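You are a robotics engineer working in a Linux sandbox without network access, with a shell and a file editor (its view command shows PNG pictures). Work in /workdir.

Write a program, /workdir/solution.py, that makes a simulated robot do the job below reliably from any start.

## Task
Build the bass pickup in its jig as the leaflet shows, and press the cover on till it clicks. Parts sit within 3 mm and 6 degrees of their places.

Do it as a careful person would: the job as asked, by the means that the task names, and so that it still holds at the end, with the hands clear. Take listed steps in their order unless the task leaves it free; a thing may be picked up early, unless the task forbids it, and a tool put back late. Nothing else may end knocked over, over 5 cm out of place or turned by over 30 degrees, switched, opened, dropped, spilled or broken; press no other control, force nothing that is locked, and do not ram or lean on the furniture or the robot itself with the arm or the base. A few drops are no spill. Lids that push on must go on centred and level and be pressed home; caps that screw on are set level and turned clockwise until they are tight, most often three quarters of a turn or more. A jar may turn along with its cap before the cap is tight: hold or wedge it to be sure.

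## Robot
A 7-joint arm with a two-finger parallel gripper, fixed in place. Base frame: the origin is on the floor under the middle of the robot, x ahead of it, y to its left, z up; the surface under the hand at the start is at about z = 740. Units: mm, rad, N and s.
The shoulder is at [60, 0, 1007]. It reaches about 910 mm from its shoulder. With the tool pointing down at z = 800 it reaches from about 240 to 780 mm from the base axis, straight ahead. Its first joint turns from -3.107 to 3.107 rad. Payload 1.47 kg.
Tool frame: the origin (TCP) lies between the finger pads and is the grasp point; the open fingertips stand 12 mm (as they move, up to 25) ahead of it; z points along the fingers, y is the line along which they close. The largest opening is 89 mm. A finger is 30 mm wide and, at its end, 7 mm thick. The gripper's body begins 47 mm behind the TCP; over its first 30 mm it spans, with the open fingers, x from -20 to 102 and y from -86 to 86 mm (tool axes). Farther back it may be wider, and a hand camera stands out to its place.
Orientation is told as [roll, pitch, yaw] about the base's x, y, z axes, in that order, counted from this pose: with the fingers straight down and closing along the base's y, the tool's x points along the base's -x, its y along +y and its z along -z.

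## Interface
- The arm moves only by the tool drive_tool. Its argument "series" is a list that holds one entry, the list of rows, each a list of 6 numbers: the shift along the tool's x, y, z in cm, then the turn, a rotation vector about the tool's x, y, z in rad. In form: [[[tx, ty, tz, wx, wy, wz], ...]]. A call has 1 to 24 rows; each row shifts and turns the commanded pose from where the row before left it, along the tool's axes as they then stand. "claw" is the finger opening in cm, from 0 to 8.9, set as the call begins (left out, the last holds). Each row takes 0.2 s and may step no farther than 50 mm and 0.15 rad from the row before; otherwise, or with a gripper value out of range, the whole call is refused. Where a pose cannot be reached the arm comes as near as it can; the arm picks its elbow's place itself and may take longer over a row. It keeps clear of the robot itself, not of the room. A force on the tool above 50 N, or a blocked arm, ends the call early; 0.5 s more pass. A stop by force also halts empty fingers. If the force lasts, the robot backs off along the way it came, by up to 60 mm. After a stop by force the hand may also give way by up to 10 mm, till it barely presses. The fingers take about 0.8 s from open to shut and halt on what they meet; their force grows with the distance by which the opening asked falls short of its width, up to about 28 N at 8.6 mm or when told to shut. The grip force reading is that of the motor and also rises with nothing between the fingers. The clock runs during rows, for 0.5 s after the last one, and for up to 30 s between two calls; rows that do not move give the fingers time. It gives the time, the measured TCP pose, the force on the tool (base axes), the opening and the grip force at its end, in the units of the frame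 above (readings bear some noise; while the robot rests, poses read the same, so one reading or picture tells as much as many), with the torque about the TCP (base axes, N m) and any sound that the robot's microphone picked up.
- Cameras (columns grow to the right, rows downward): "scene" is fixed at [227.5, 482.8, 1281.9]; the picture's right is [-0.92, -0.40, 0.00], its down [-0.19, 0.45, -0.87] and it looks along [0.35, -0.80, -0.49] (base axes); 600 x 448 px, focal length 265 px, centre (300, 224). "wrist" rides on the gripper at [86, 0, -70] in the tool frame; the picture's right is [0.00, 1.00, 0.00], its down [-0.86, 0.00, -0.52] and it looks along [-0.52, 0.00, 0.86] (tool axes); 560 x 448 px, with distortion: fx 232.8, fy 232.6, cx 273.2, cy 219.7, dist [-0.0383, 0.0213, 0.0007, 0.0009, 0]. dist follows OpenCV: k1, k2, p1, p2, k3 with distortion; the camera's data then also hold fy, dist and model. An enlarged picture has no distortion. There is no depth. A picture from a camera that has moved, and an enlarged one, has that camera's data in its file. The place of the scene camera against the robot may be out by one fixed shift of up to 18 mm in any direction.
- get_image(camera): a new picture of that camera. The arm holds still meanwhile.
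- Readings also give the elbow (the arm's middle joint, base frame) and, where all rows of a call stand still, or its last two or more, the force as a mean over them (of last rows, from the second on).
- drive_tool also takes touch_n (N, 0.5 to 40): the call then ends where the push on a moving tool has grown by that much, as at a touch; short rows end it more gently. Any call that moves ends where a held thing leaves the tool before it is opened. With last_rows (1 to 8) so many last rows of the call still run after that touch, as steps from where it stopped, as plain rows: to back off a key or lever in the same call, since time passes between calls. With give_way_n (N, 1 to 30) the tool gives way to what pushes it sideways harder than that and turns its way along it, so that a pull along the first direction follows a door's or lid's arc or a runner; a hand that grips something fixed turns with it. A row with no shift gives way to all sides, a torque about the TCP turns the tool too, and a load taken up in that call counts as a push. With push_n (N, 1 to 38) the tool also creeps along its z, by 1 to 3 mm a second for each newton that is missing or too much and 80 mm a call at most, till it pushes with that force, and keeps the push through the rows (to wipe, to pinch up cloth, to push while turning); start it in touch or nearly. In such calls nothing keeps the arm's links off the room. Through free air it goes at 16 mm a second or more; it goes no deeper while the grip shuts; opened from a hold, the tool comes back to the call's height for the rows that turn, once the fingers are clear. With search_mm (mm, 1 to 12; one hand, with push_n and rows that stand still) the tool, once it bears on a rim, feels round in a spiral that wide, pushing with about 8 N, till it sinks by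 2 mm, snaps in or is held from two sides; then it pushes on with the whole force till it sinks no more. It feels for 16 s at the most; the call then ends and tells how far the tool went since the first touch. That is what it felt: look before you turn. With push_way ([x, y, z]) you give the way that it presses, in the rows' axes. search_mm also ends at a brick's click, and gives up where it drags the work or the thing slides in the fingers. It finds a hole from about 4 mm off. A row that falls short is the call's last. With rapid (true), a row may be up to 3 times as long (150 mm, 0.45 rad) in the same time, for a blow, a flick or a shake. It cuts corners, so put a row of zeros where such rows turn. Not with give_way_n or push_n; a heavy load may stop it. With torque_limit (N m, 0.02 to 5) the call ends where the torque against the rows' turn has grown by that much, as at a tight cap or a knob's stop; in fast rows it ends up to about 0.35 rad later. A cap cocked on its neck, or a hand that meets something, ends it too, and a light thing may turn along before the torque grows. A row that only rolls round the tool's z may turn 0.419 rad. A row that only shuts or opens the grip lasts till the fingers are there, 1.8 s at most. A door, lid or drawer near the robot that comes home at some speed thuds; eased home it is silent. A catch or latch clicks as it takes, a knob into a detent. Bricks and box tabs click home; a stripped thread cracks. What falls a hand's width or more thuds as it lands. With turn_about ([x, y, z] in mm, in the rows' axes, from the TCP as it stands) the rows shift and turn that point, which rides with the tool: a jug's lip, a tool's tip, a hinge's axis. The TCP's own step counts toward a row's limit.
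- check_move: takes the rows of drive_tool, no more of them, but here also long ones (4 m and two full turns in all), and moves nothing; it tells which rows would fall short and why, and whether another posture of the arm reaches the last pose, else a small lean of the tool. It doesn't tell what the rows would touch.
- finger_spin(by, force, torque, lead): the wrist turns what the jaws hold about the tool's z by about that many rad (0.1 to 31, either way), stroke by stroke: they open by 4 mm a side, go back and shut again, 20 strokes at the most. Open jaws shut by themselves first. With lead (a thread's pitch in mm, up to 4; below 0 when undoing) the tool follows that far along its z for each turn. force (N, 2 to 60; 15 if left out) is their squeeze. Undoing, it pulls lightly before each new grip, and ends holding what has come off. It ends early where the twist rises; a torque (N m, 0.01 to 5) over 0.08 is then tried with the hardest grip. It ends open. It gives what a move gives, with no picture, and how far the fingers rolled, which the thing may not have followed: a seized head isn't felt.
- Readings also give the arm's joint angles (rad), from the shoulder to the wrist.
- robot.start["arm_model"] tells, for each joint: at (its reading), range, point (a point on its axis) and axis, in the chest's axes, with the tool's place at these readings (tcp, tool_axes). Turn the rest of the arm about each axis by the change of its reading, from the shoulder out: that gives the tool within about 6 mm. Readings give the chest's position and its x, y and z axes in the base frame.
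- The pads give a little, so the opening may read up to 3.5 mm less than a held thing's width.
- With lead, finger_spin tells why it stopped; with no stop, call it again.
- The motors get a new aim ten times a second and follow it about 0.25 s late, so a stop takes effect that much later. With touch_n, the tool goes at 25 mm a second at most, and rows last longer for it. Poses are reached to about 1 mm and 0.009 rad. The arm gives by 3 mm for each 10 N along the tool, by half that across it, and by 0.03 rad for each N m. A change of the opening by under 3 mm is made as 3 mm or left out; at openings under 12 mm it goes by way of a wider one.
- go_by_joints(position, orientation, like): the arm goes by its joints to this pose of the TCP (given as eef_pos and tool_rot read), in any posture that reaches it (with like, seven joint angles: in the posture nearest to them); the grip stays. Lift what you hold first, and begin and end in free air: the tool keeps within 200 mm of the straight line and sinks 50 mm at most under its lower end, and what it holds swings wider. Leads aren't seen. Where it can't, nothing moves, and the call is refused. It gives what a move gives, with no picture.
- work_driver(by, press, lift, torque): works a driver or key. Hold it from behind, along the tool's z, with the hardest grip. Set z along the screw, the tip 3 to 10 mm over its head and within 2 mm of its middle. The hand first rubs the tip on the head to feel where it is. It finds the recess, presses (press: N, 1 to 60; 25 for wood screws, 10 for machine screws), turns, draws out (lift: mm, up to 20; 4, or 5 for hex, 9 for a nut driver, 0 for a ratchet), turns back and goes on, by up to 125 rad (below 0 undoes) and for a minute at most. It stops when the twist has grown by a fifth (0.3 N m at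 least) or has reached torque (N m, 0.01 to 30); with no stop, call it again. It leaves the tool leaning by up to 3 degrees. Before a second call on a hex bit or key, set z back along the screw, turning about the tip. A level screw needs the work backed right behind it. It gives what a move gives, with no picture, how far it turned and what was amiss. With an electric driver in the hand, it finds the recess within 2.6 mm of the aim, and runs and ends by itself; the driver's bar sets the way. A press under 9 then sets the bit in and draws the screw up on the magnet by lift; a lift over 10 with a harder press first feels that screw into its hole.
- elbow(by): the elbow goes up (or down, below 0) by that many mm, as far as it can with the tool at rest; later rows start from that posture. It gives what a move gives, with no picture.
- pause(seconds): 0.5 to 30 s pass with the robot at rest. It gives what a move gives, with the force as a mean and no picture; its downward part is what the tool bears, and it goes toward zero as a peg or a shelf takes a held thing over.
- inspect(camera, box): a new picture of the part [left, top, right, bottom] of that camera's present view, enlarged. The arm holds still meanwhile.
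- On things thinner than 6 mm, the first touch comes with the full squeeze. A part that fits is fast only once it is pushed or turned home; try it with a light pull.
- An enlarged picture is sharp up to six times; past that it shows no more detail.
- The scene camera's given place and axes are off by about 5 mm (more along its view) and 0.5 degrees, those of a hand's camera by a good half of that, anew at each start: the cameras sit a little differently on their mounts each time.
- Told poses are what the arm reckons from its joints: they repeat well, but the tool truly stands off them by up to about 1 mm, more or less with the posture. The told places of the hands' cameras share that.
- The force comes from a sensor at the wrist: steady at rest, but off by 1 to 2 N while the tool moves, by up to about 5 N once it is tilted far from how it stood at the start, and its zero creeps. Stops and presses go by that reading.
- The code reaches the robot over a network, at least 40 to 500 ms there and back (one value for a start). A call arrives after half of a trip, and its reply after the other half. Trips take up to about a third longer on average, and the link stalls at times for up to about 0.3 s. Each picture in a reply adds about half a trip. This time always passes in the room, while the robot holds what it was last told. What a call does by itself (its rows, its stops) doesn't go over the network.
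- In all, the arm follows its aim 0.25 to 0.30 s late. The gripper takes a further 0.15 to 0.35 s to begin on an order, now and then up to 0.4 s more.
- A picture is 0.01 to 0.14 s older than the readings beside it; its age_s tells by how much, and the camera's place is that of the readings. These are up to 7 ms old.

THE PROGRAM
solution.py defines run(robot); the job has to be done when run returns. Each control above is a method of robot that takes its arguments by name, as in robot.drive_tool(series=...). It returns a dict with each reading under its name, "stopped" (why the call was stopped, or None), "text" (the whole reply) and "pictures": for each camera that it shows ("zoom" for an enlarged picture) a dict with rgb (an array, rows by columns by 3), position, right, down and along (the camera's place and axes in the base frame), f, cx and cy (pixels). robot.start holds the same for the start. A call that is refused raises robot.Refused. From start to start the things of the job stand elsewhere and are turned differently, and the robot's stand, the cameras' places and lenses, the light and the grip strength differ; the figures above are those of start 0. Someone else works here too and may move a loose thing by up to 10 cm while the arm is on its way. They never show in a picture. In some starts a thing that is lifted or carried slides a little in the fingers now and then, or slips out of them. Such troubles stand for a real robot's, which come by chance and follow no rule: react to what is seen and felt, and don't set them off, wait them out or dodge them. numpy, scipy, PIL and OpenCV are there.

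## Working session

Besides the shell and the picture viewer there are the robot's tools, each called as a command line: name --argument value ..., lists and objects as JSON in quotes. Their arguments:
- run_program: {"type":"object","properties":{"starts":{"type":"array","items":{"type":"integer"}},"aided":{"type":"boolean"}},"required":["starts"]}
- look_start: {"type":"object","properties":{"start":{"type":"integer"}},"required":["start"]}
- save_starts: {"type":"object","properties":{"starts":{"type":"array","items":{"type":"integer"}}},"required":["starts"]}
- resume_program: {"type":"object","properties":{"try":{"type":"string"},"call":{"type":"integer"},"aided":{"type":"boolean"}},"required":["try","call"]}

Start 0 reads:
time: 0.0
eef_pos: [300.2, -353.2, 986.2]
tool_rot: [0.002, 0.004, 0.003]
wrist_force: [0.0, 0.0, 0.0]
torque: [0.0, 0.0, 0.0]
opening: 89.0
finger_force: 0.1
joint angles: [-0.937, -0.15, -0.035, 2.149, -0.009, 1.147, 2.171]
elbow: [62.9, -6.9, 1305.1]
chest position: [0.0, 0.1, 1007.1]
chest axes: [[1.0, 0.0004, 0.0], [-0.0004, 1.0, 0.0], [0.0, 0.0, 1.0]]
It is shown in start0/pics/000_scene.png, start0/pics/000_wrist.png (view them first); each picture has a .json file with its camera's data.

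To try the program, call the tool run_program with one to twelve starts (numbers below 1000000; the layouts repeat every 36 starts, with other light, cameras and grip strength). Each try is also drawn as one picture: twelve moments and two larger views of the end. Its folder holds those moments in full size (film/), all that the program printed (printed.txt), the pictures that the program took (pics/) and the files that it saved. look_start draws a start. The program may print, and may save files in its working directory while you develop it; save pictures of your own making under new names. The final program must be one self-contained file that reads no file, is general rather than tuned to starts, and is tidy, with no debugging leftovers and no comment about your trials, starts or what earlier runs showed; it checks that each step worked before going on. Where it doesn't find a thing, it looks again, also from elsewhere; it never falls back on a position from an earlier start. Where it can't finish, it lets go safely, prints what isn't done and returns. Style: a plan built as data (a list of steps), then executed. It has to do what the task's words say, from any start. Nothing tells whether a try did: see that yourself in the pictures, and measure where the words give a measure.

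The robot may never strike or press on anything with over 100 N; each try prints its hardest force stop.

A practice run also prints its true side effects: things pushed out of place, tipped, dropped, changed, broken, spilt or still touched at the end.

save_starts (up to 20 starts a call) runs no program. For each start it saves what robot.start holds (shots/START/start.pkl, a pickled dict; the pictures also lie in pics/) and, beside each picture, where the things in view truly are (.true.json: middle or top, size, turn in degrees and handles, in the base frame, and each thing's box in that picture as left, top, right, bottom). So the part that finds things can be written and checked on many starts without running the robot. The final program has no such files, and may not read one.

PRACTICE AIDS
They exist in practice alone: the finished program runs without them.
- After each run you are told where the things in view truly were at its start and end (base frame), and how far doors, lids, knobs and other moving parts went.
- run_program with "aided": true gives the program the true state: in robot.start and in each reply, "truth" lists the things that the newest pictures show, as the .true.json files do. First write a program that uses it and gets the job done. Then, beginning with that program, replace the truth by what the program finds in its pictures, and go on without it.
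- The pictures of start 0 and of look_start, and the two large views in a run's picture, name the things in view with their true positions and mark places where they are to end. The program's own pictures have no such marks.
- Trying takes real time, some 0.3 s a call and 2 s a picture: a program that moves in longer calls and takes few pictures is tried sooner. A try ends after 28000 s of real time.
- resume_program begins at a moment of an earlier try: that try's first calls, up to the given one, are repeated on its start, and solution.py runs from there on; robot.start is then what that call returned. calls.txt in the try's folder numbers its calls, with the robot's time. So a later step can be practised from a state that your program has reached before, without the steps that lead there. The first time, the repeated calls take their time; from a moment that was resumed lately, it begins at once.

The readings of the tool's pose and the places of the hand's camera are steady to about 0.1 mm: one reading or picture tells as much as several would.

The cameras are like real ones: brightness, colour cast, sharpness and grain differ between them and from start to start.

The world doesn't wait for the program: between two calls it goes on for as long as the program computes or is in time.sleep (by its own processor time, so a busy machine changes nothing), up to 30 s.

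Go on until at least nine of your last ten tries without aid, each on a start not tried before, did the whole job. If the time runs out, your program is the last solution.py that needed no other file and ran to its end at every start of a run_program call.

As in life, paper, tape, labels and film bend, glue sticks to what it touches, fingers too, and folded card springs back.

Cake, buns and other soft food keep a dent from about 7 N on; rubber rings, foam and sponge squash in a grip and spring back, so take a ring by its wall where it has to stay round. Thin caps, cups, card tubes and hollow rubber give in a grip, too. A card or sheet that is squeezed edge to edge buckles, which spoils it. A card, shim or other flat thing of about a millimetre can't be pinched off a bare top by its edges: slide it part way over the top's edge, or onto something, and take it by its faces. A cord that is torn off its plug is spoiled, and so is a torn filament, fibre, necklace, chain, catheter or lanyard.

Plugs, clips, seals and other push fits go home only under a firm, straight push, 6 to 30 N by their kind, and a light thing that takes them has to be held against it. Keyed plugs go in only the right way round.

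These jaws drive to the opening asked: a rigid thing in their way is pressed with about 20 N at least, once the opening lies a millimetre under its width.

```bash
cd /workdir; ls -laR . | head -50; cat start0/pics/*.json
```

```text
.:
total 16
drwxr-xr-x  4 agent agent 4096 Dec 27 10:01 .
drwxr-xr-x 22 root  root  4096 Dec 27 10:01 ..
drwxr-xr-x  2 agent agent 4096 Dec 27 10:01 pics
drwxr-xr-x  3 agent agent 4096 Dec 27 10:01 start0

./pics:
total 8
drwxr-xr-x 2 agent agent 4096 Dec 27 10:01 .
drwxr-xr-x 4 agent agent 4096 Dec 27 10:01 ..

./start0:
total 12
drwxr-xr-x 3 agent agent 4096 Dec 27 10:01 .
drwxr-xr-x 4 agent agent 4096 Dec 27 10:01 ..
drwxr-xr-x 2 agent agent 4096 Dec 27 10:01 pics

./start0/pics:
total 696
drwxr-xr-x 2 agent agent   4096 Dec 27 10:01 .
drwxr-xr-x 3 agent agent   4096 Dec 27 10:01 ..
-rw-r--r-- 1 agent agent    194 Jan  1  1970 000_scene.json
-rw-r--r-- 1 agent agent 401829 Jan  1  1970 000_scene.png
-rw-r--r-- 1 agent agent    269 Jan  1  1970 000_wrist.json
-rw-r--r-- 1 agent agent 289590 Jan  1  1970 000_wrist.png
{"position": [227.5, 482.8, 1281.9], "right": [-0.9173, -0.3981, 0.0], "down": [-0.1948, 0.4489, -0.8721], "along": [0.3472, -0.8, -0.4893], "f": 265.4, "cx": 300.0, "cy": 224.0, "age_s": 0.105}{"position": [213.8, -354.7, 1055.7], "right": [-0.004, 1.0, 0.0006], "down": [0.857, 0.0031, 0.5153], "along": [0.5153, 0.0026, -0.857], "f": 232.8, "cx": 273.2, "cy": 219.7, "fy": 232.6, "dist": [-0.0383, 0.0213, 0.0007, 0.0009, 0], "model": "radial", "age_s": 0.099}
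```

View /workdir/start0/pics/000_scene.png

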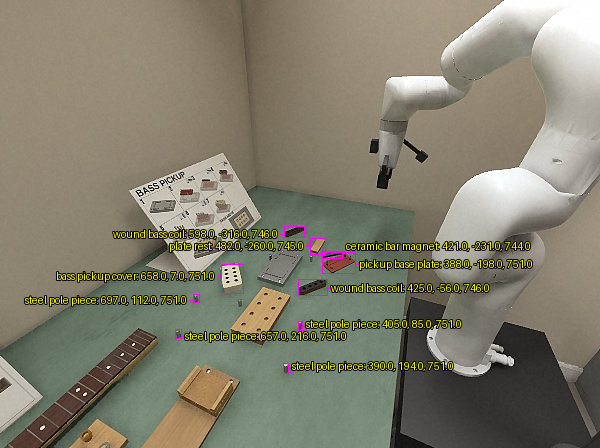

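View /workdir/start0/pics/000_wrist.png

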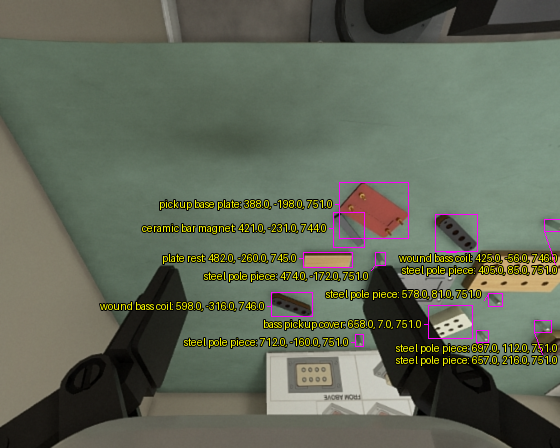

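save_starts --starts '[0,1,2,3,4,5,6,7,8,9,10,11,12,13,14,15,16,17,18,19]'

```text
shots/0: start.pkl, pics/000_scene.true.json, pics/000_wrist.true.json
shots/1: start.pkl, pics/000_scene.true.json, pics/000_wrist.true.json
shots/2: start.pkl, pics/000_scene.true.json, pics/000_wrist.true.json
shots/3: start.pkl, pics/000_scene.true.json, pics/000_wrist.true.json
shots/4: start.pkl, pics/000_scene.true.json, pics/000_wrist.true.json
shots/5: start.pkl, pics/000_scene.true.json, pics/000_wrist.true.json
shots/6: start.pkl, pics/000_scene.true.json, pics/000_wrist.true.json
shots/7: start.pkl, pics/000_scene.true.json, pics/000_wrist.true.json
shots/8: start.pkl, pics/000_scene.true.json, pics/000_wrist.true.json
shots/9: start.pkl, pics/000_scene.true.json, pics/000_wrist.true.json
shots/10: start.pkl, pics/000_scene.true.json, pics/000_wrist.true.json
shots/11: start.pkl, pics/000_scene.true.json, pics/000_wrist.true.json
shots/12: start.pkl, pics/000_scene.true.json, pics/000_wrist.true.json
shots/13: start.pkl, pics/000_scene.true.json, pics/000_wrist.true.json
shots/14: start.pkl, pics/000_scene.true.json, pics/000_wrist.true.json
shots/15: start.pkl, pics/000_scene.true.json, pics/000_wrist.true.json
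shots/16: start.pkl, pics/000_scene.true.json, pics/000_wrist.true.json
shots/17: start.pkl, pics/000_scene.true.json, pics/000_wrist.true.json
shots/18: start.pkl, pics/000_scene.true.json, pics/000_wrist.true.json
shots/19: start.pkl, pics/000_scene.true.json, pics/000_wrist.true.json
```

```bash
cd /workdir; ls -R shots | head -30; cat shots/0/pics/*.true.json; nproc; free -g; python3 -c "import cv2, scipy, numpy, sys; print(cv2.__version__, scipy.__version__, numpy.__version__, sys.version)"; pip list 2>/dev/null
```

```text
shots:
0
1
10
11
12
13
14
15
16
17
18
19
2
3
4
5
6
7
8
9

shots/0:
pics
start.pkl

shots/0/pics:
000_scene.json
000_scene.png
000_scene.true.json
{"time_s": 0.0, "things": [{"name": "pickup base plate", "centre": [388.0, -198.0, 751.0], "size": [100.0, 54.0, 22.0], "yaw": -122.0, "tilt": 0, "foot_top_z": [740.0, 761.0], "box": [322, 252, 355, 273]}, {"name": "ceramic bar magnet", "centre": [421.0, -231.0, 744.0], "size": [72.0, 12.0, 8.0], "yaw": -140.0, "tilt": 0, "foot_top_z": [740.0, 748.0], "box": [321, 251, 342, 258]}, {"name": "wound bass coil", "centre": [425.0, -56.0, 746.0], "size": [90.0, 22.0, 13.0], "yaw": -128.0, "tilt": 0, "foot_top_z": [740.0, 753.0], "box": [298, 279, 327, 295]}, {"name": "wound bass coil", "centre": [598.0, -316.0, 746.0], "size": [90.0, 22.0, 13.0], "yaw": 61.0, "tilt": 0, "foot_top_z": [740.0, 753.0], "box": [284, 226, 304, 237]}, {"name": "steel pole piece", "centre": [697.0, 112.0, 751.0], "size": [10.0, 10.0, 23.0], "yaw": 9.0, "tilt": 0, "foot_top_z": [740.0, 763.0], "box": [193, 294, 199, 302]}, {"name": "steel pole piece", "centre": [405.0, 85.0, 751.0], "size": [10.0, 10.0, 23.0], "yaw": 141.0, "tilt": 0, "foot_top_z": [740.0, 763.0], "box": [298, 321, 302, 330]}, {"name": "steel pole piece", "centre":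 [657.0, 216.0, 751.0], "size": [10.0, 10.0, 23.0], "yaw": 141.0, "tilt": 0, "foot_top_z": [740.0, 763.0], "box": [175, 329, 181, 338]}, {"name": "steel pole piece", "centre": [390.0, 194.0, 751.0], "size": [10.0, 10.0, 23.0], "yaw": -43.0, "tilt": 0, "foot_top_z": [740.0, 763.0], "box": [283, 363, 288, 373]}, {"name": "steel pole piece", "centre": [578.0, 81.0, 751.0], "size": [10.0, 10.0, 23.0], "yaw": -173.0, "tilt": 0, "foot_top_z": [740.0, 763.0]}, {"name": "steel pole piece", "centre": [712.0, -160.0, 751.0], "size": [10.0, 10.0, 23.0], "yaw": 8.0, "tilt": 0, "foot_top_z": [740.0, 763.0]}, {"name": "steel pole piece", "centre": [474.0, -172.0, 751.0], "size": [10.0, 10.0, 23.0], "yaw": 83.0, "tilt": 0, "foot_top_z": [740.0, 763.0]}, {"name": "bass pickup cover", "centre": [658.0, 7.0, 751.0], "size": [98.0, 52.0, 22.0], "yaw": 132.0, "tilt": 0, "foot_top_z": [740.0, 762.0], "box": [221, 264, 243, 293]}, {"name": "plate rest", "centre": [482.0, -260.0, 745.0], "size": [80.0, 28.0, 10.0], "yaw": -90.0, "tilt": 0, "foot_top_z": [740.0, 750.0], "box": [310, 238, 325, 254]}]}{"time_s": 0.0, "things": [{"name": "pickup base plate", "centre": [388.0, -198.0, 751.0], "size": [100.0, 54.0, 22.0], "yaw": -122.0, "tilt": 0, "foot_top_z": [740.0, 761.0], "box": [339, 182, 408, 238]}, {"name": "ceramic bar magnet", "centre": [421.0, -231.0, 744.0], "size": [72.0, 12.0, 8.0], "yaw": -140.0, "tilt": 0, "foot_top_z": [740.0, 748.0], "box": [333, 212, 364, 247]}, {"name": "wound bass coil", "centre": [425.0, -56.0, 746.0], "size": [90.0, 22.0, 13.0], "yaw": -128.0, "tilt": 0, "foot_top_z": [740.0, 753.0], "box": [435, 214, 477, 251]}, {"name": "wound bass coil", "centre": [598.0, -316.0, 746.0], "size": [90.0, 22.0, 13.0], "yaw": 61.0, "tilt": 0, "foot_top_z": [740.0, 753.0], "box":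 [271, 292, 312, 316]}, {"name": "steel pole piece", "centre": [697.0, 112.0, 751.0], "size": [10.0, 10.0, 23.0], "yaw": 9.0, "tilt": 0, "foot_top_z": [740.0, 763.0], "box": [476, 330, 488, 342]}, {"name": "steel pole piece", "centre": [405.0, 85.0, 751.0], "size": [10.0, 10.0, 23.0], "yaw": 141.0, "tilt": 0, "foot_top_z": [740.0, 763.0], "box": [544, 219, 566, 231]}, {"name": "steel pole piece", "centre": [657.0, 216.0, 751.0], "size": [10.0, 10.0, 23.0], "yaw": 141.0, "tilt": 0, "foot_top_z": [740.0, 763.0], "box": [534, 320, 551, 332]}, {"name": "steel pole piece", "centre": [390.0, 194.0, 751.0], "size": [10.0, 10.0, 23.0], "yaw": -43.0, "tilt": 0, "foot_top_z": [740.0, 763.0]}, {"name": "steel pole piece", "centre": [578.0, 81.0, 751.0], "size": [10.0, 10.0, 23.0], "yaw": -173.0, "tilt": 0, "foot_top_z": [740.0, 763.0], "box": [488, 293, 502, 306]}, {"name": "steel pole piece", "centre": [712.0, -160.0, 751.0], "size": [10.0, 10.0, 23.0], "yaw": 8.0, "tilt": 0, "foot_top_z": [740.0, 763.0], "box": [355, 334, 363, 346]}, {"name": "steel pole piece", "centre": [474.0, -172.0, 751.0], "size": [10.0, 10.0, 23.0], "yaw": 83.0, "tilt": 0, "foot_top_z": [740.0, 763.0], "box": [375, 252, 385, 265]}, {"name": "bass pickup cover", "centre": [658.0, 7.0, 751.0], "size": [98.0, 52.0, 22.0], "yaw": 132.0, "tilt": 0, "foot_top_z": [740.0, 762.0], "box": [428, 305, 472, 338]}, {"name": "plate rest", "centre": [482.0, -260.0, 745.0], "size": [80.0, 28.0, 10.0], "yaw": -90.0, "tilt": 0, "foot_top_z": [740.0, 750.0], "box": [303, 252, 352, 267]}]}2
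               total        used        free      shared  buff/cache   available
Mem:               3           0           3           0           0           3
Swap:              0           0           0
4.12.0 1.16.1 2.3.5 3.13.15 (main, Aug  5 2026, 12:25:43) [GCC 15.3.0]
```

```bash
cd /workdir; python3 -c "
import pickle
s=pickle.load(open('shots/0/start.pkl','rb'))
for k,v in s.items():
    if k=='pictures':
        for c,p in v.items(): print(c,{a:(b.shape if a=='rgb' else b) for a,b in p.items()})
    else: print(k,v)
"
python3 -c "
import json,pickle
for i in range(20):
    s=pickle.load(open(f'shots/{i}/start.pkl','rb'))
    print('==',i,s['eef_pos'],s['tool_rot'],s['pictures']['scene']['position'], s['chest_position'] if 'chest_position' in s else '')
    d=json.load(open(f'shots/{i}/pics/000_scene.true.json'))
    for t in d['things']:
        if 'pole' not in t['name'] or i<3: print('   ',t['name'],t['centre'],t['size'],t['yaw'],t['tilt'])
    print('    poles',sum('pole' in t['name'] for t in d['things']))
" | head -150
```

```text
stopped None
text time: 0.0
eef_pos: [300.2, -353.2, 986.2]
tool_rot: [0.002, 0.004, 0.003]
wrist_force: [0.0, 0.0, 0.0]
torque: [0.0, 0.0, 0.0]
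opening: 89.0
finger_force: 0.1
joint angles: [-0.937, -0.15, -0.035, 2.149, -0.009, 1.147, 2.171]
elbow: [62.9, -6.9, 1305.1]
chest position: [0.0, 0.1, 1007.1]
chest axes: [[1.0, 0.0004, 0.0], [-0.0004, 1.0, 0.0], [0.0, 0.0, 1.0]]
time 0.0
eef_pos [300.2, -353.2, 986.2]
tool_rot [0.002, 0.004, 0.003]
wrist_force [0.0, 0.0, 0.0]
torque [0.0, 0.0, 0.0]
opening 89.0
finger_force 0.1
joint angles [-0.937, -0.15, -0.035, 2.149, -0.009, 1.147, 2.171]
elbow [62.9, -6.9, 1305.1]
chest position [0.0, 0.1, 1007.1]
chest axes [[1.0, 0.0004, 0.0], [-0.0004, 1.0, 0.0], [0.0, 0.0, 1.0]]
scene {'position': array([ 227.5,  482.8, 1281.9]), 'right': array([-0.9173, -0.3981,  0.    ]), 'down': array([-0.1948,  0.4489, -0.8721]), 'along': array([ 0.3472, -0.8   , -0.4893]), 'f': 265.4, 'cx': 300.0, 'cy': 224.0, 'age_s': 0.105, 'rgb': (448, 600, 3)}
wrist {'position': array([ 213.8, -354.7, 1055.7]), 'right': array([-4.e-03,  1.e+00,  6.e-04]), 'down': array([0.857 , 0.0031, 0.5153]), 'along': array([ 0.5153,  0.0026, -0.857 ]), 'f': 232.8, 'cx': 273.2, 'cy': 219.7, 'fy': 232.6, 'dist': array([-0.0383,  0.0213,  0.0007,  0.0009,  0.    ]), 'model': 'radial', 'age_s': 0.099, 'rgb': (448, 560, 3)}
arm_model {'at': [-0.93637, -0.1508, -0.03438, 2.14885, -0.00838, 1.14633, 2.17102], 'range': [[-3.05433, 3.05433], [-2.02458, 2.05949], [-3.05433, 3.05433], [-0.05236, 3.15905], [-3.05433, 3.05433], [-1.65806, 3.10669], [-3.05433, 3.05433]], 'point': [[60.0, 0.0, 0.0], [60.0, 0.0, 0.0], [33.9, 35.5, 289.7], [63.2, -7.4, 297.6], [257.7, -290.9, 226.2], [257.7, -290.9, 226.2], [300.5, -353.4, 129.0]], 'axis': [[0.0, 0.0, 1.0], [0.8054, 0.5927, 0.0], [-0.0891, 0.1211, 0.9886], [0.8251, 0.5649, 0.0052], [0.5159, -0.7498, -0.4144], [0.8232, 0.5677, -0.0024], [-0.0035, 0.0009, -1.0]], 'slides': [False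, False, False, False, False, False, False], 'tcp': [300.0, -353.2, -20.8], 'tool_axes': [[-1.0, -0.0036, 0.0035], [-0.0036, 1.0, 0.0009], [-0.0035, 0.0009, -1.0]]}
== 0 [300.2, -353.2, 986.2] [0.002, 0.004, 0.003] [ 227.5  482.8 1281.9] 
    pickup base plate [388.0, -198.0, 751.0] [100.0, 54.0, 22.0] -122.0 0
    ceramic bar magnet [421.0, -231.0, 744.0] [72.0, 12.0, 8.0] -140.0 0
    wound bass coil [425.0, -56.0, 746.0] [90.0, 22.0, 13.0] -128.0 0
    wound bass coil [598.0, -316.0, 746.0] [90.0, 22.0, 13.0] 61.0 0
    steel pole piece [697.0, 112.0, 751.0] [10.0, 10.0, 23.0] 9.0 0
    steel pole piece [405.0, 85.0, 751.0] [10.0, 10.0, 23.0] 141.0 0
    steel pole piece [657.0, 216.0, 751.0] [10.0, 10.0, 23.0] 141.0 0
    steel pole piece [390.0, 194.0, 751.0] [10.0, 10.0, 23.0] -43.0 0
    steel pole piece [578.0, 81.0, 751.0] [10.0, 10.0, 23.0] -173.0 0
    steel pole piece [712.0, -160.0, 751.0] [10.0, 10.0, 23.0] 8.0 0
    steel pole piece [474.0, -172.0, 751.0] [10.0, 10.0, 23.0] 83.0 0
    bass pickup cover [658.0, 7.0, 751.0] [98.0, 52.0, 22.0] 132.0 0
    plate rest [482.0, -260.0, 745.0] [80.0, 28.0, 10.0] -90.0 0
    poles 7
== 1 [443.7, 207.5, 982.8] [0.0, 0.0, -0.002] [  62.   636.3 1280.9] 
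    pickup base plate [400.0, -56.0, 751.0] [100.0, 54.0, 22.0] -141.0 0
    ceramic bar magnet [431.0, 62.0, 744.0] [72.0, 12.0, 8.0] -150.0 0
    wound bass coil [618.0, -132.0, 746.0] [90.0, 22.0, 13.0] -170.0 0
    wound bass coil [646.0, -220.0, 746.0] [90.0, 22.0, 13.0] -116.0 0
    steel pole piece [379.0, 231.0, 751.0] [10.0, 10.0, 23.0] -135.0 0
    steel pole piece [630.0, 197.0, 751.0] [10.0, 10.0, 23.0] -72.0 0
    steel pole piece [340.0, 149.0, 751.0] [10.0, 10.0, 23.0] -165.0 0
    steel pole piece [675.0, -40.0, 751.0] [10.0, 10.0, 23.0] 155.0 0
    steel pole piece [713.0, -81.0, 751.0] [10.0, 10.0, 23.0] 92.0 0
    steel pole piece [430.0, 196.0, 751.0] [10.0, 10.0, 23.0] 68.0 0
    steel pole piece [368.0, 68.0, 751.0] [10.0, 10.0, 23.0] -136.0 0
    bass pickup cover [660.0, 135.0, 751.0] [98.0, 52.0, 22.0] -167.0 0
    pole piece stand [507.0, 185.0, 748.0] [152.0, 84.0, 17.0] -90.0 0
    tuner washer [596.0, 530.0, 761.0] [16.0, 16.0, 2.0] -90.0 0
    brass tuner nut [638.0, 530.0, 763.0] [13.0, 15.0, 6.0] -90.0 0
    plate rest [482.0, -160.0, 745.0] [80.0, 28.0, 10.0] -90.0 0
    poles 8
== 2 [444.4, 127.4, 1031.4] [-0.002, 0.0, -0.002] [  52.5  632.4 1280.3] 
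    pickup base plate [452.0, -185.0, 751.0] [100.0, 54.0, 22.0] 113.0 0
    ceramic bar magnet [399.0, -273.0, 744.0] [72.0, 12.0, 8.0] -167.0 0
    wound bass coil [767.0, -259.0, 746.0] [90.0, 22.0, 13.0] -98.0 0
    wound bass coil [694.0, -97.0, 746.0] [90.0, 22.0, 13.0] -29.0 0
    steel pole piece [673.0, -9.0, 751.0] [10.0, 10.0, 23.0] -39.0 0
    steel pole piece [704.0, 105.0, 751.0] [10.0, 10.0, 23.0] -97.0 0
    steel pole piece [738.0, -56.0, 751.0] [10.0, 10.0, 23.0] 6.0 0
    steel pole piece [582.0, 132.0, 751.0] [10.0, 10.0, 23.0] -102.0 0
    steel pole piece [534.0, -142.0, 751.0] [10.0, 10.0, 23.0] -75.0 0
    steel pole piece [635.0, 130.0, 751.0] [10.0, 10.0, 23.0] -105.0 0
    steel pole piece [673.0, -231.0, 751.0] [10.0, 10.0, 23.0] -13.0 0
    steel pole piece [383.0, 63.0, 751.0] [10.0, 10.0, 23.0] 124.0 0
    bass pickup cover [422.0, -46.0, 751.0] [98.0, 52.0, 22.0] -83.0 0
    pole piece stand [557.0, 35.0, 748.0] [152.0, 84.0, 17.0] -90.0 0
    tuner washer [646.0, 380.0, 761.0] [16.0, 16.0, 2.0] -90.0 0
    brass tuner nut [688.0, 380.0, 763.0] [13.0, 15.0, 6.0] -90.0 0
    poles 9
== 3 [443.3, -259.5, 1026.3] [0.0, 0.0, 0.002] [  64.3  635.3 1445.7] 
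    pickup base plate [344.0, -238.0, 751.0] [100.0, 54.0, 22.0] 176.0 0
    ceramic bar magnet [647.0, -92.0, 744.0] [72.0, 12.0, 8.0] -173.0 0
    wound bass coil [628.0, -154.0, 746.0] [90.0, 22.0, 13.0] -158.0 0
    wound bass coil [699.0, -276.0, 746.0] [90.0, 22.0, 13.0] -43.0 0
    bass pickup cover [677.0, 4.0, 751.0] [98.0, 52.0, 22.0] -1.0 0
    plate rest [482.0, -210.0, 745.0] [80.0, 28.0, 10.0] -90.0 0
    poles 8
== 4 [452.2, 203.5, 1082.3] [-0.002, -0.001, 0.0] [  58.7  632.9 1442.8] 
    pickup base plate [548.0, -271.0, 751.0] [100.0, 54.0, 22.0] -44.0 0
    ceramic bar magnet [638.0, 132.0, 744.0] [72.0, 12.0, 8.0] -136.0 0
    wound bass coil [671.0, -132.0, 746.0] [90.0, 22.0, 13.0] -91.0 0
    wound bass coil [681.0, -242.0, 746.0] [90.0, 22.0, 13.0] -156.0 0
    bass pickup cover [324.0, 207.0, 751.0] [98.0, 52.0, 22.0] 55.0 0
    poles 9
== 5 [453.0, 96.6, 1064.5] [0.0, -0.002, -0.002] [ 226.2  634.1 1439.3] 
    pickup base plate [703.0, -235.0, 751.0] [100.0, 54.0, 22.0] -22.0 0
    ceramic bar magnet [699.0, 71.0, 744.0] [72.0, 12.0, 8.0] 69.0 0
    wound bass coil [700.0, -126.0, 746.0] [90.0, 22.0, 13.0] 116.0 0
    wound bass coil [455.0, 43.0, 746.0] [90.0, 22.0, 13.0] 172.0 0
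    bass pickup cover [396.0, 158.0, 751.0] [98.0, 52.0, 22.0] -171.0 0
    plate rest [532.0, -160.0, 745.0] [80.0, 28.0, 10.0] -90.0 0
    poles 9
== 6 [288.0, -243.3, 1013.1] [0.002, 0.0, 0.0] [  56.3  483.3 1440.6] 
    pickup base plate [368.0, -178.0, 751.0] [100.0, 54.0, 22.0] 12.0 0
    ceramic bar magnet [419.0, 52.0, 744.0] [72.0, 12.0, 8.0] -106.0 0
    wound bass coil [603.0, -291.0, 746.0] [90.0, 22.0, 13.0] 68.0 0
    wound bass coil [675.0, -281.0, 746.0] [90.0, 22.0, 13.0] -87.0 0
    bass pickup cover [666.0, 68.0, 751.0] [98.0, 52.0, 22.0] 167.0 0
    plate rest [482.0, -210.0, 745.0] [80.0, 28.0, 10.0] -90.0 0
    poles 8
== 7 [468.6, 201.8, 1009.4] [0.0, 0.0, -0.002] [  67.1  489.1 1285.2] 
    pickup base plate [459.0, -134.0, 751.0] [100.0, 54.0, 22.0] 119.0 0
    ceramic bar magnet [461.0, -354.0, 744.0] [72.0, 12.0, 8.0] 47.0 0
    wound bass coil [553.0, -410.0, 746.0] [90.0, 22.0, 13.0] -37.0 0
    wound bass coil [673.0, -346.0, 746.0] [90.0, 22.0, 13.0] 36.0 0
    bass pickup cover [713.0, -177.0, 751.0] [98.0, 52.0, 22.0] 168.0 0
    tuner washer [646.0, 380.0, 761.0] [16.0, 16.0, 2.0] -90.0 0
    brass tuner nut [688.0, 380.0, 763.0] [13.0, 15.0, 6.0] -90.0 0
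    tuner washer [646.0, 420.0, 761.0] [16.0, 16.0, 2.0] -90.0 0
    poles 8
== 8 [458.4, -66.3, 1017.4] [0.0, 0.0, 0.002] [  52.3 -489.3 1433.9] 
    pickup base plate [685.0, -7.0, 751.0] [100.0, 54.0, 22.0] 71.0 0
    ceramic bar magnet [405.0, -76.0, 744.0] [72.0, 12.0, 8.0] -45.0 0
    wound bass coil [558.0, -255.0, 746.0] [90.0, 22.0, 13.0] -84.0 0
    wound bass coil [635.0, -322.0, 746.0] [90.0, 22.0, 13.0] -27.0 0
    bass pickup cover [647.0, 102.0, 751.0] [98.0, 52.0, 22.0] -173.0 0
    plate rest [482.0, -260.0, 745.0] [80.0, 28.0, 10.0] -90.0 0
    poles 9
== 9 [460.1, -49.8, 1042.7] [0.0, 0.002, 0.002] [ 228.   485.8 1438.4] 
    pickup base plate [467.0, -69.0, 756.0] [100.0, 54.0, 22.0] -11.0 6
    ceramic bar magnet [752.0, 101.0, 744.0] [72.0, 12.0, 8.0] 4.0 0
    wound bass coil [729.0, -60.0, 746.0] [90.0, 22.0, 13.0] -73.0 0
    wound bass coil [480.0, 80.0, 746.0] [90.0, 22.0, 13.0] 14.0 0
    bass pickup cover [743.0, 298.0, 751.0] [98.0, 52.0, 22.0] -14.0 0
    plate rest [532.0, -110.0, 745.0] [80.0, 28.0, 10.0] -90.0 0
    poles 8
== 10 [391.6, 246.9, 1044.9] [0.0, 0.0, 0.0] [ 405.8  488.9 1274.9] 
    pickup base plate [698.0, -240.0, 755.0] [100.0, 54.0, 22.0] 172.0 5
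    ceramic bar magnet [631.0, -270.0, 744.0] [72.0, 12.0, 8.0] -140.0 0
    wound bass coil [484.0, 59.0, 746.0] [90.0, 22.0, 13.0] -11.0 0
    wound bass coil [689.0, -133.0, 746.0] [90.0, 22.0, 13.0] -30.0 0
    bass pickup cover [775.0, 13.0, 751.0] [98.0, 52.0, 22.0] 164.0 0
    poles 8
== 11 [483.8, -225.2, 986.3] [0.0, 0.002, 0.0] [  67.2  638.  1447.7] 
    pickup base plate [407.0, -205.0, 751.0] [100.0, 54.0, 22.0] -70.0 0
    ceramic bar magnet [481.0, 10.0, 744.0] [72.0, 12.0, 8.0] -165.0 0
    wound bass coil [722.0, -67.0, 746.0] [90.0, 22.0, 13.0] 145.0 0
    wound bass coil [646.0, -201.0, 746.0] [90.0, 22.0, 13.0] -98.0 0
    bass pickup cover [701.0, 138.0, 751.0] [98.0, 52.0, 22.0] 34.0 0
    plate rest [532.0, -210.0, 745.0] [80.0, 28.0, 10.0] -90.0 0
    poles 8
== 12 [470.6, -9.2, 1044.8] [0.0, 0.0, 0.0] [ 398.5  487.7 1434.8] 
    pickup base plate [408.0, -142.0, 751.0] [100.0, 54.0, 22.0] -108.0 0
    ceramic bar magnet [716.0, -181.0, 744.0] [72.0, 12.0, 8.0] 15.0 0
    wound bass coil [668.0, 46.0, 746.0] [90.0, 22.0, 13.0] -127.0 0
    wound bass coil [620.0, -102.0, 746.0] [90.0, 22.0, 13.0] 71.0 0
    bass pickup cover [693.0, 158.0, 751.0] [98.0, 52.0, 22.0] -7.0 0
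    plate rest [482.0, -160.0, 745.0] [80.0, 28.0, 10.0] -90.0 0
    poles 9
== 13 [369.3, 132.0, 1085.9] [-0.001, -0.003, 0.0] [ 399.5  632.5 1279.9] 
    pickup base plate [417.0, -178.0, 757.0] [100.0, 54.0, 22.0] -36.0 7
    ceramic bar magnet [355.0, -52.0, 744.0] [72.0, 12.0, 8.0] -113.0 0
    wound bass coil [723.0, -268.0, 746.0] [90.0, 22.0, 13.0] -38.0 0
    wound bass coil [598.0, -261.0, 746.0] [90.0, 22.0, 13.0] -113.0 0
    bass pickup cover [694.0, -78.0, 751.0] [98.0, 52.0, 22.0] -158.0 0
    poles 9
== 14 [456.0, 161.8, 983.7] [0.0, 0.0, 0.0] [ 224.3 -486.9 1435.9] 
    pickup base plate [536.0, -261.0, 760.0] [100.0, 54.0, 22.0] -33.0 10
    ceramic bar magnet [694.0, -100.0, 744.0] [72.0, 12.0, 8.0] 133.0 0
    wound bass coil [754.0, -276.0, 746.0] [90.0, 22.0, 13.0] -114.0 0
    wound bass coil [760.0, -153.0, 746.0] [90.0, 22.0, 13.0] 86.0 0
    bass pickup cover [699.0, 64.0, 751.0] [98.0, 52.0, 22.0] -95.0 0
    tuner washer [646.0, 430.0, 761.0] [16.0, 16.0, 2.0] -90.0 0
    brass tuner nut [688.0, 430.0, 763.0] [13.0, 15.0, 6.0] -90.0 0
    tuner washer [646.0, 470.0, 761.0] [16.0, 16.0, 2.0] -90.0 0
    poles 8
== 15 [402.7, 184.5, 1061.7] [0.0, -0.002, 0.002] [ 409.   635.2 1279.6] 
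    pickup base plate [442.0, -29.0, 751.0] [100.0, 54.0, 22.0] 94.0 0
```

```bash
cd /workdir; mkdir -p tmp; python3 -c "
from PIL import Image
import pickle
for cam in ['scene','wrist']:
    ims=[Image.fromarray(pickle.load(open(f'shots/{i}/start.pkl','rb'))['pictures'][cam]['rgb']) for i in range(9)]
    w,h=ims[0].size
    M=Image.new('RGB',(w*3,h*3))
    for i,im in enumerate(ims): M.paste(im,((i%3)*w,(i//3)*h))
    M.save(f'tmp/m_{cam}.png')
"
```

```text
(no output)
```

View /workdir/tmp/m_scene.png

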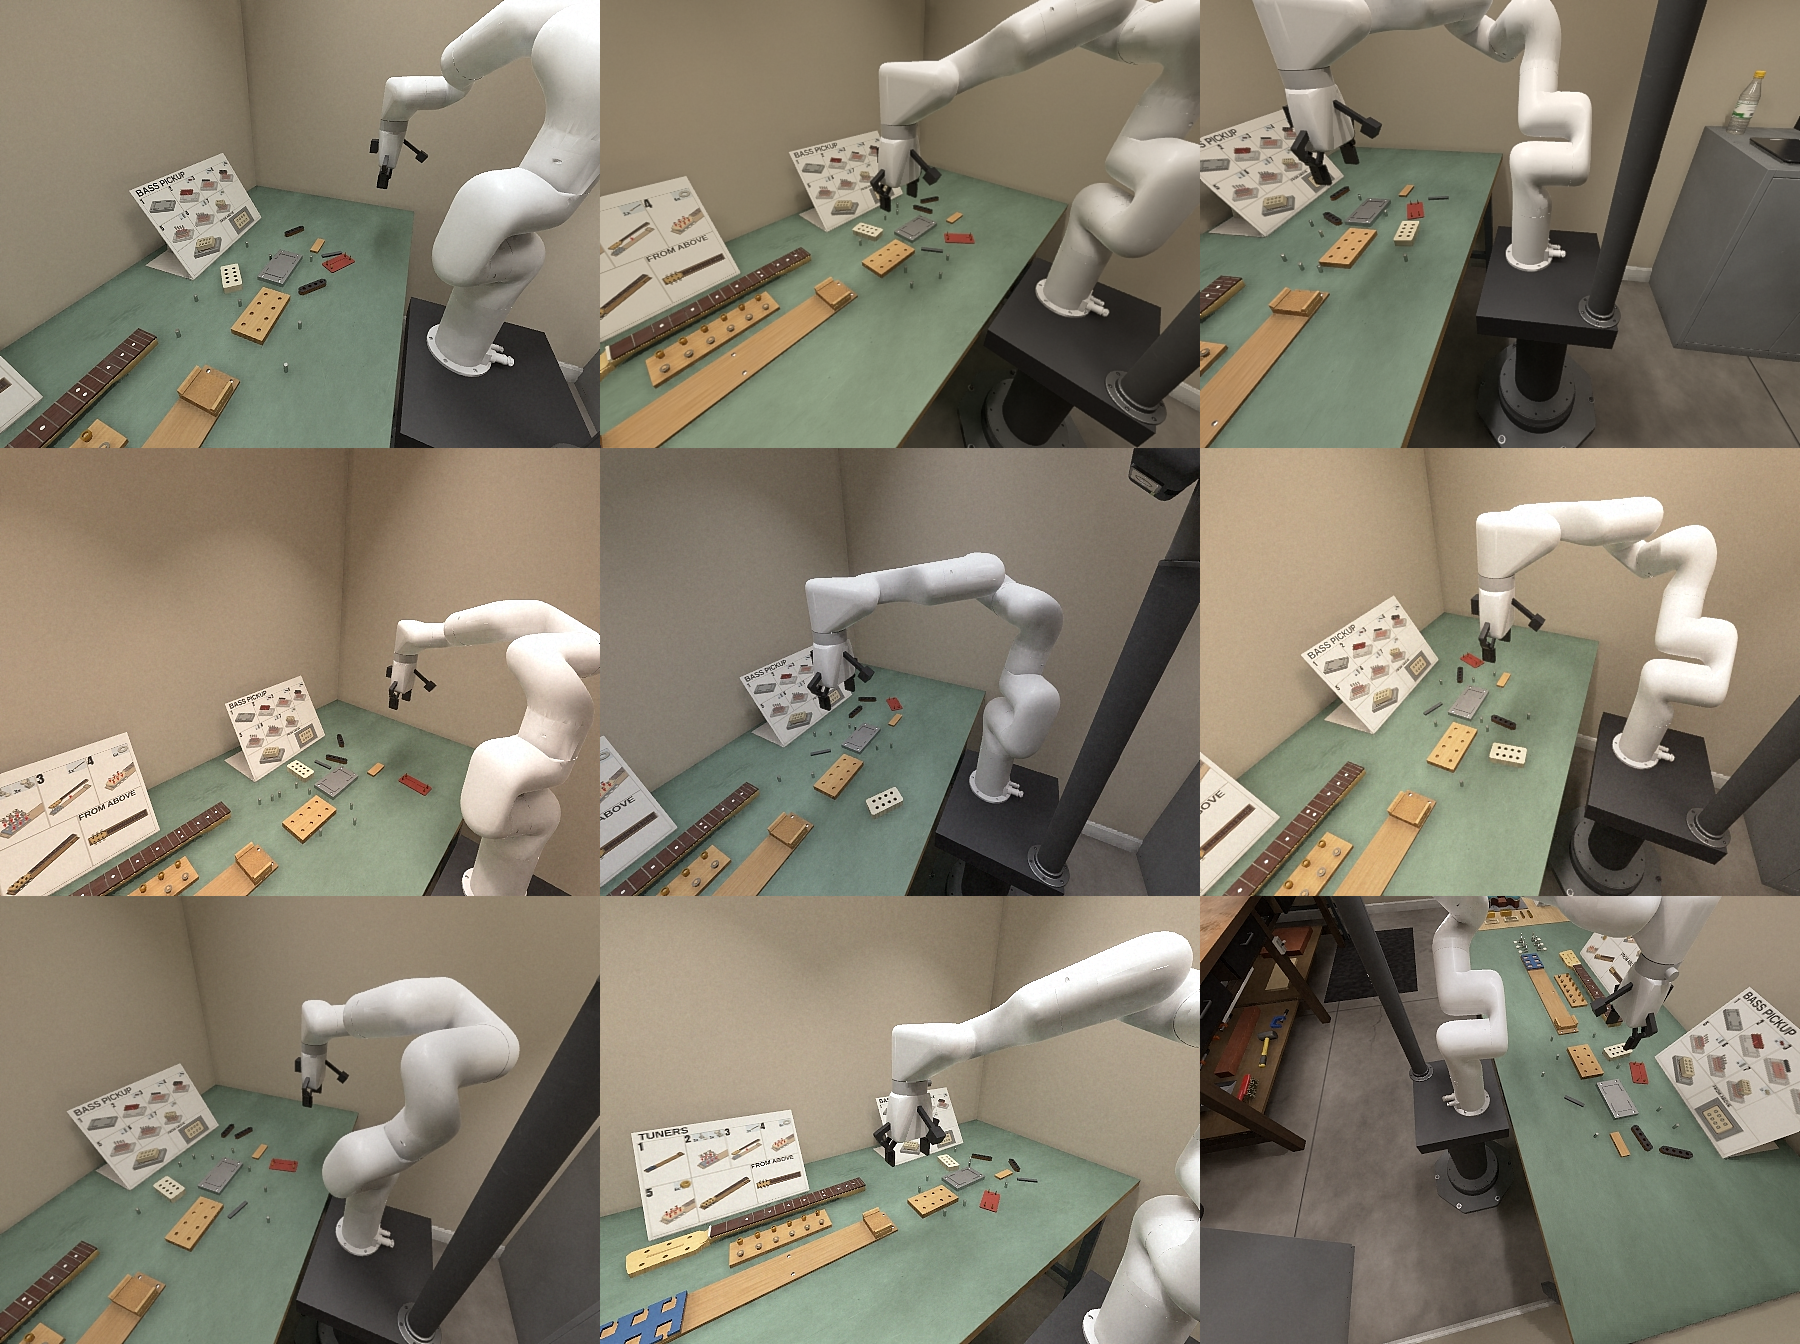

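View /workdir/tmp/m_wrist.png

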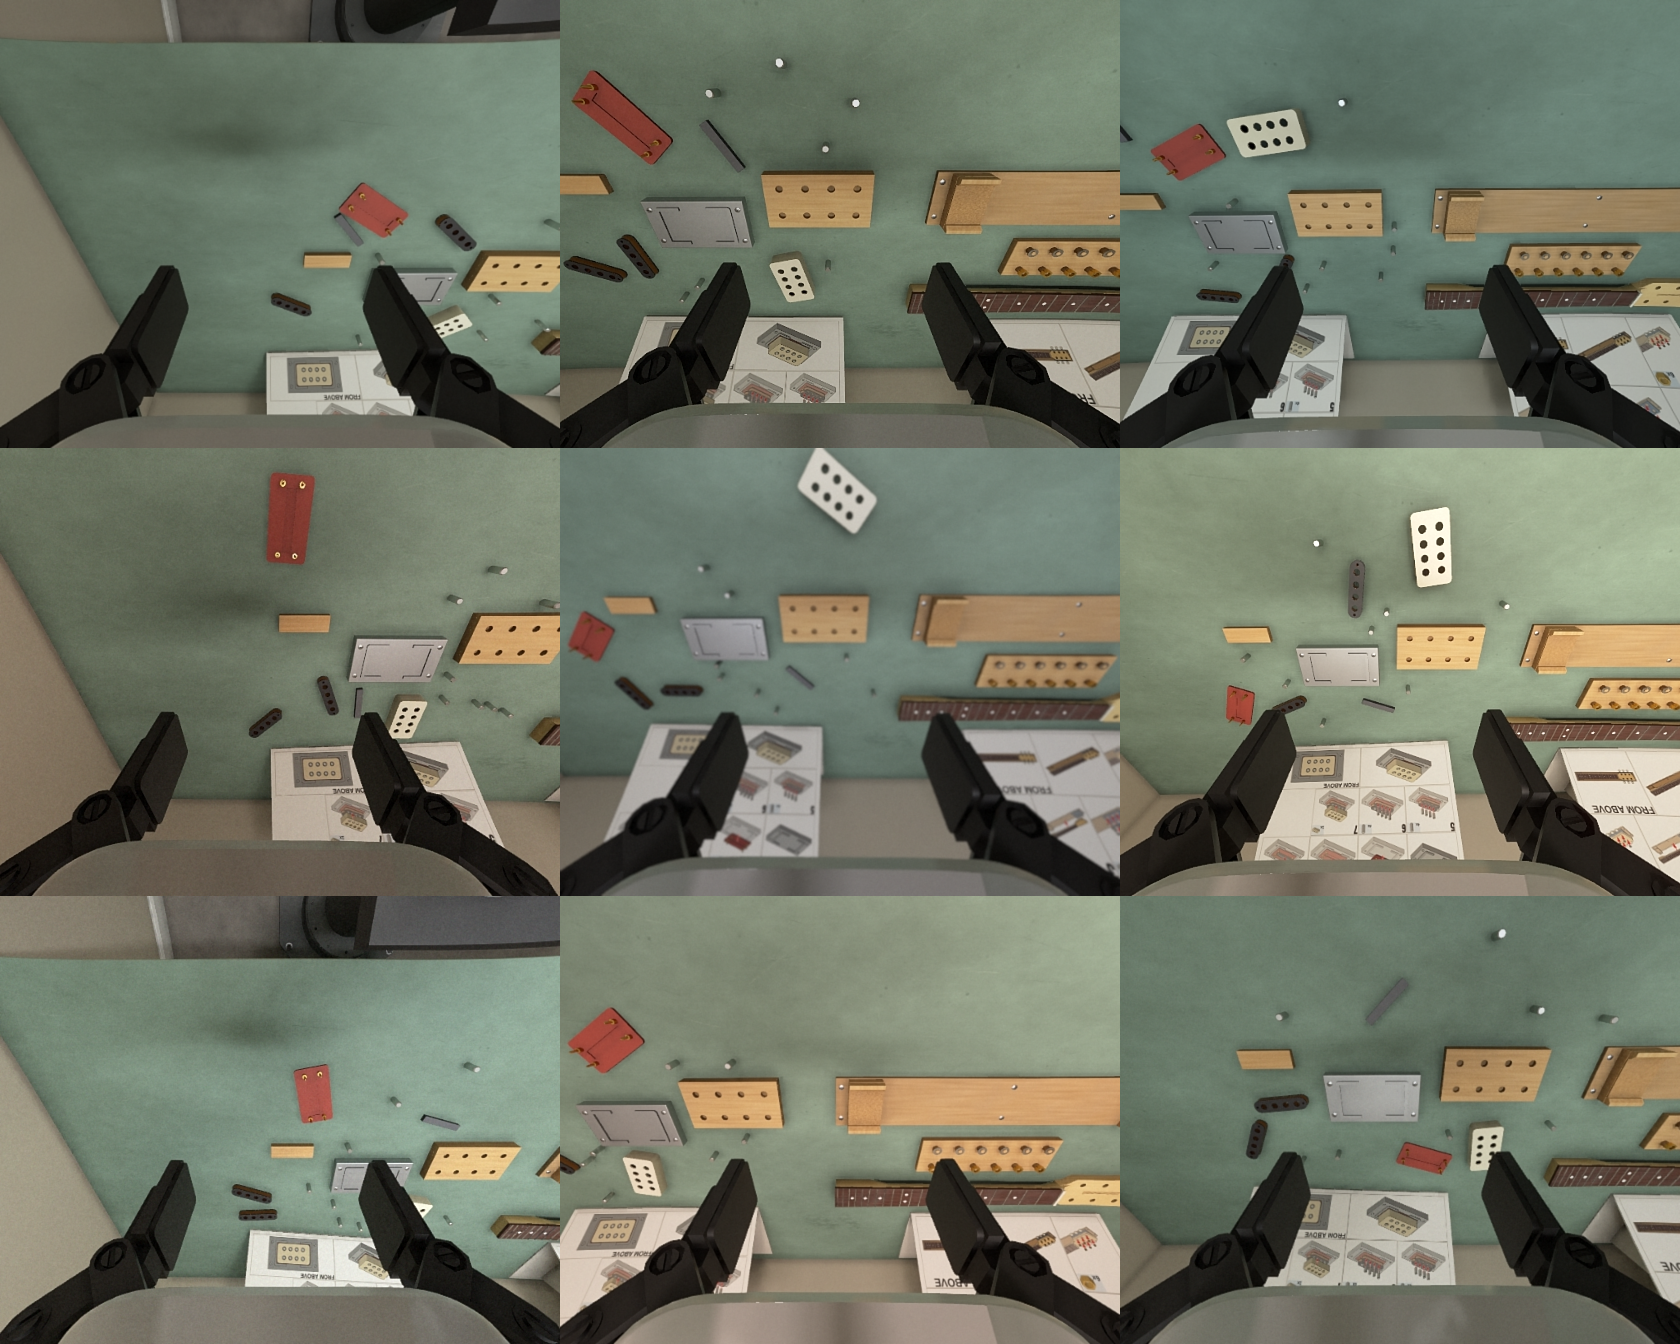

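save_starts --starts '[20,21,22,23,24,25,26,27,28,29,30,31,32,33,34,35]'

```text
shots/20: start.pkl, pics/000_scene.true.json, pics/000_wrist.true.json
shots/21: start.pkl, pics/000_scene.true.json, pics/000_wrist.true.json
shots/22: start.pkl, pics/000_scene.true.json, pics/000_wrist.true.json
shots/23: start.pkl, pics/000_scene.true.json, pics/000_wrist.true.json
shots/24: start.pkl, pics/000_scene.true.json, pics/000_wrist.true.json
shots/25: start.pkl, pics/000_scene.true.json, pics/000_wrist.true.json
shots/26: start.pkl, pics/000_scene.true.json, pics/000_wrist.true.json
shots/27: start.pkl, pics/000_scene.true.json, pics/000_wrist.true.json
shots/28: start.pkl, pics/000_scene.true.json, pics/000_wrist.true.json
shots/29: start.pkl, pics/000_scene.true.json, pics/000_wrist.true.json
shots/30: start.pkl, pics/000_scene.true.json, pics/000_wrist.true.json
shots/31: start.pkl, pics/000_scene.true.json, pics/000_wrist.true.json
shots/32: start.pkl, pics/000_scene.true.json, pics/000_wrist.true.json
shots/33: start.pkl, pics/000_scene.true.json, pics/000_wrist.true.json
shots/34: start.pkl, pics/000_scene.true.json, pics/000_wrist.true.json
shots/35: start.pkl, pics/000_scene.true.json, pics/000_wrist.true.json
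```

```bash
cd /workdir; cat > solution.py <<'EOF'
import numpy as np
from scipy.spatial.transform import Rotation as Rot
R0=np.diag([-1.,1,-1])
def rmat(rpy): return Rot.from_euler('xyz',rpy).as_matrix()@R0
class Arm:
    def __init__(s,robot):
        s.r=robot; s.p=np.array(robot.start['eef_pos']); s.R=rmat(robot.start['tool_rot'])
    def go(s,p,R,**kw):
        p=np.array(p,float)
        rv=Rot.from_matrix(s.R.T@R).as_rotvec()
        n=int(max(1,np.ceil(np.linalg.norm(p-s.p)/40),np.ceil(np.linalg.norm(rv)/0.14)))
        rows=[];Rc=s.R.copy()
        for i in range(n):
            rows.append(list(Rc.T@(p-s.p)/n/10)+list(rv/n)); Rc=Rc@Rot.from_rotvec(rv/n).as_matrix()
        for i in range(0,n,24):
            o=s.r.drive_tool(series=[rows[i:i+24]],**kw)
        s.p,s.R=p,R
        print(p,o['eef_pos'],o['tool_rot'],o['stopped'],o['time'],list(o['pictures']))
        return o
def run(robot):
    a=Arm(robot)
    robot.inspect(camera='scene',box=[120,145,280,285])
    o=a.go([620,-60,960],rmat([0,-0.35,0]))
    print(o['text'])
    o=robot.get_image(camera='wrist')
    print(o['text'])
    robot.inspect(camera='wrist',box=[140,100,420,380])
    o=a.go([560,-100,900],rmat([0,0,0]))
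    o=robot.get_image(camera='wrist')
    robot.inspect(camera='wrist',box=[170,90,370,250])
    o=a.go([400,-200,850],rmat([0,0,0]))
    o=robot.get_image(camera='wrist')
    robot.inspect(camera='wrist',box=[170,90,370,250])
EOF
```

```text
(no output)
```

run_program --starts '[0]' --aided true

```text
start 0: the program ran to its end; ended at 7 s after 10 calls; force stops 0; side effects: none; picture: runs/003_start0/film.png
truly, at the start (base frame, mm): pickup base plate middle [388.0, -198.0, 751.0], turned -122.0 degrees; ceramic bar magnet middle [421.0, -231.0, 744.0], turned -140.0 degrees; wound bass coil middle [425.0, -56.0, 746.0], turned -128.0 degrees; wound bass coil middle [598.0, -316.0, 746.0], turned 61.0 degrees; steel pole piece middle [697.0, 112.0, 751.0], turned 9.0 degrees; steel pole piece middle [405.0, 85.0, 751.0], turned 141.0 degrees; steel pole piece middle [657.0, 216.0, 751.0], turned 141.0 degrees; steel pole piece middle [390.0, 194.0, 751.0], turned -43.0 degrees; steel pole piece middle [578.0, 81.0, 751.0], turned -173.0 degrees; steel pole piece middle [712.0, -160.0, 751.0], turned 8.0 degrees; steel pole piece middle [474.0, -172.0, 751.0], turned 83.0 degrees; bass pickup cover middle [658.0, 7.0, 751.0], turned 132.0 degrees; plate rest middle [482.0, -260.0, 745.0], turned -90.0 degrees
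truly, at the end (base frame, mm): pickup base plate middle [388.0, -198.0, 751.0], turned -122.0 degrees; ceramic bar magnet middle [421.0, -231.0, 744.0], turned -140.0 degrees; wound bass coil middle [425.0, -56.0, 746.0], turned -128.0 degrees; wound bass coil middle [598.0, -316.0, 746.0], turned 61.0 degrees; steel pole piece middle [697.0, 112.0, 751.0], turned 9.0 degrees; steel pole piece middle [405.0, 85.0, 751.0], turned 141.0 degrees; steel pole piece middle [600.0, -127.0, 751.0], turned -56.0 degrees; steel pole piece middle [657.0, 216.0, 751.0], turned 141.0 degrees; steel pole piece middle [390.0, 194.0, 751.0], turned -43.0 degrees; steel pole piece middle [578.0, 81.0, 751.0], turned -173.0 degrees; steel pole piece middle [712.0, -160.0, 751.0], turned 8.0 degrees; steel pole piece middle [474.0, -172.0, 751.0], turned 83.0 degrees; bass pickup cover middle [658.0, 7.0, 751.0], turned 132.0 degrees; plate rest middle [482.0, -260.0, 745.0], turned -90.0 degrees; pole piece stand middle [507.0, 85.0, 748.0], turned -90.0 degrees
[620. -60. 960.] [620.0, -59.5, 960.4] [0.0, -0.349, -0.002] None 2.9 []
time: 2.9
eef_pos: [620.0, -59.5, 960.4]
tool_rot: [0.0, -0.349, -0.002]
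wrist_force: [0.3, 0.6, -0.4]
torque: [-0.1, -0.02, -0.04]
opening: 89.0
finger_force: 0.2
joint angles: [-0.515, 0.105, 0.408, 2.066, -0.005, 0.632, 3.032]
elbow: [139.1, -20.9, 1292.9]
joints allow a turn about the tool's z of: [0.0, -6.283]
chest position: [0.0, 0.1, 1007.1]
chest axes: [[1.0, 0.0, 0.0], [0.0, 1.0, 0.0], [0.0, 0.0, 1.0]]
taken
[ 560. -100.  900.] [559.5, -100.2, 899.6] [0.0, 0.004, -0.002] None 4.5 []
[ 400. -200.  850.] [399.8, -200.1, 849.9] [0.002, 0.0, 0.0] None 6.4 []
```

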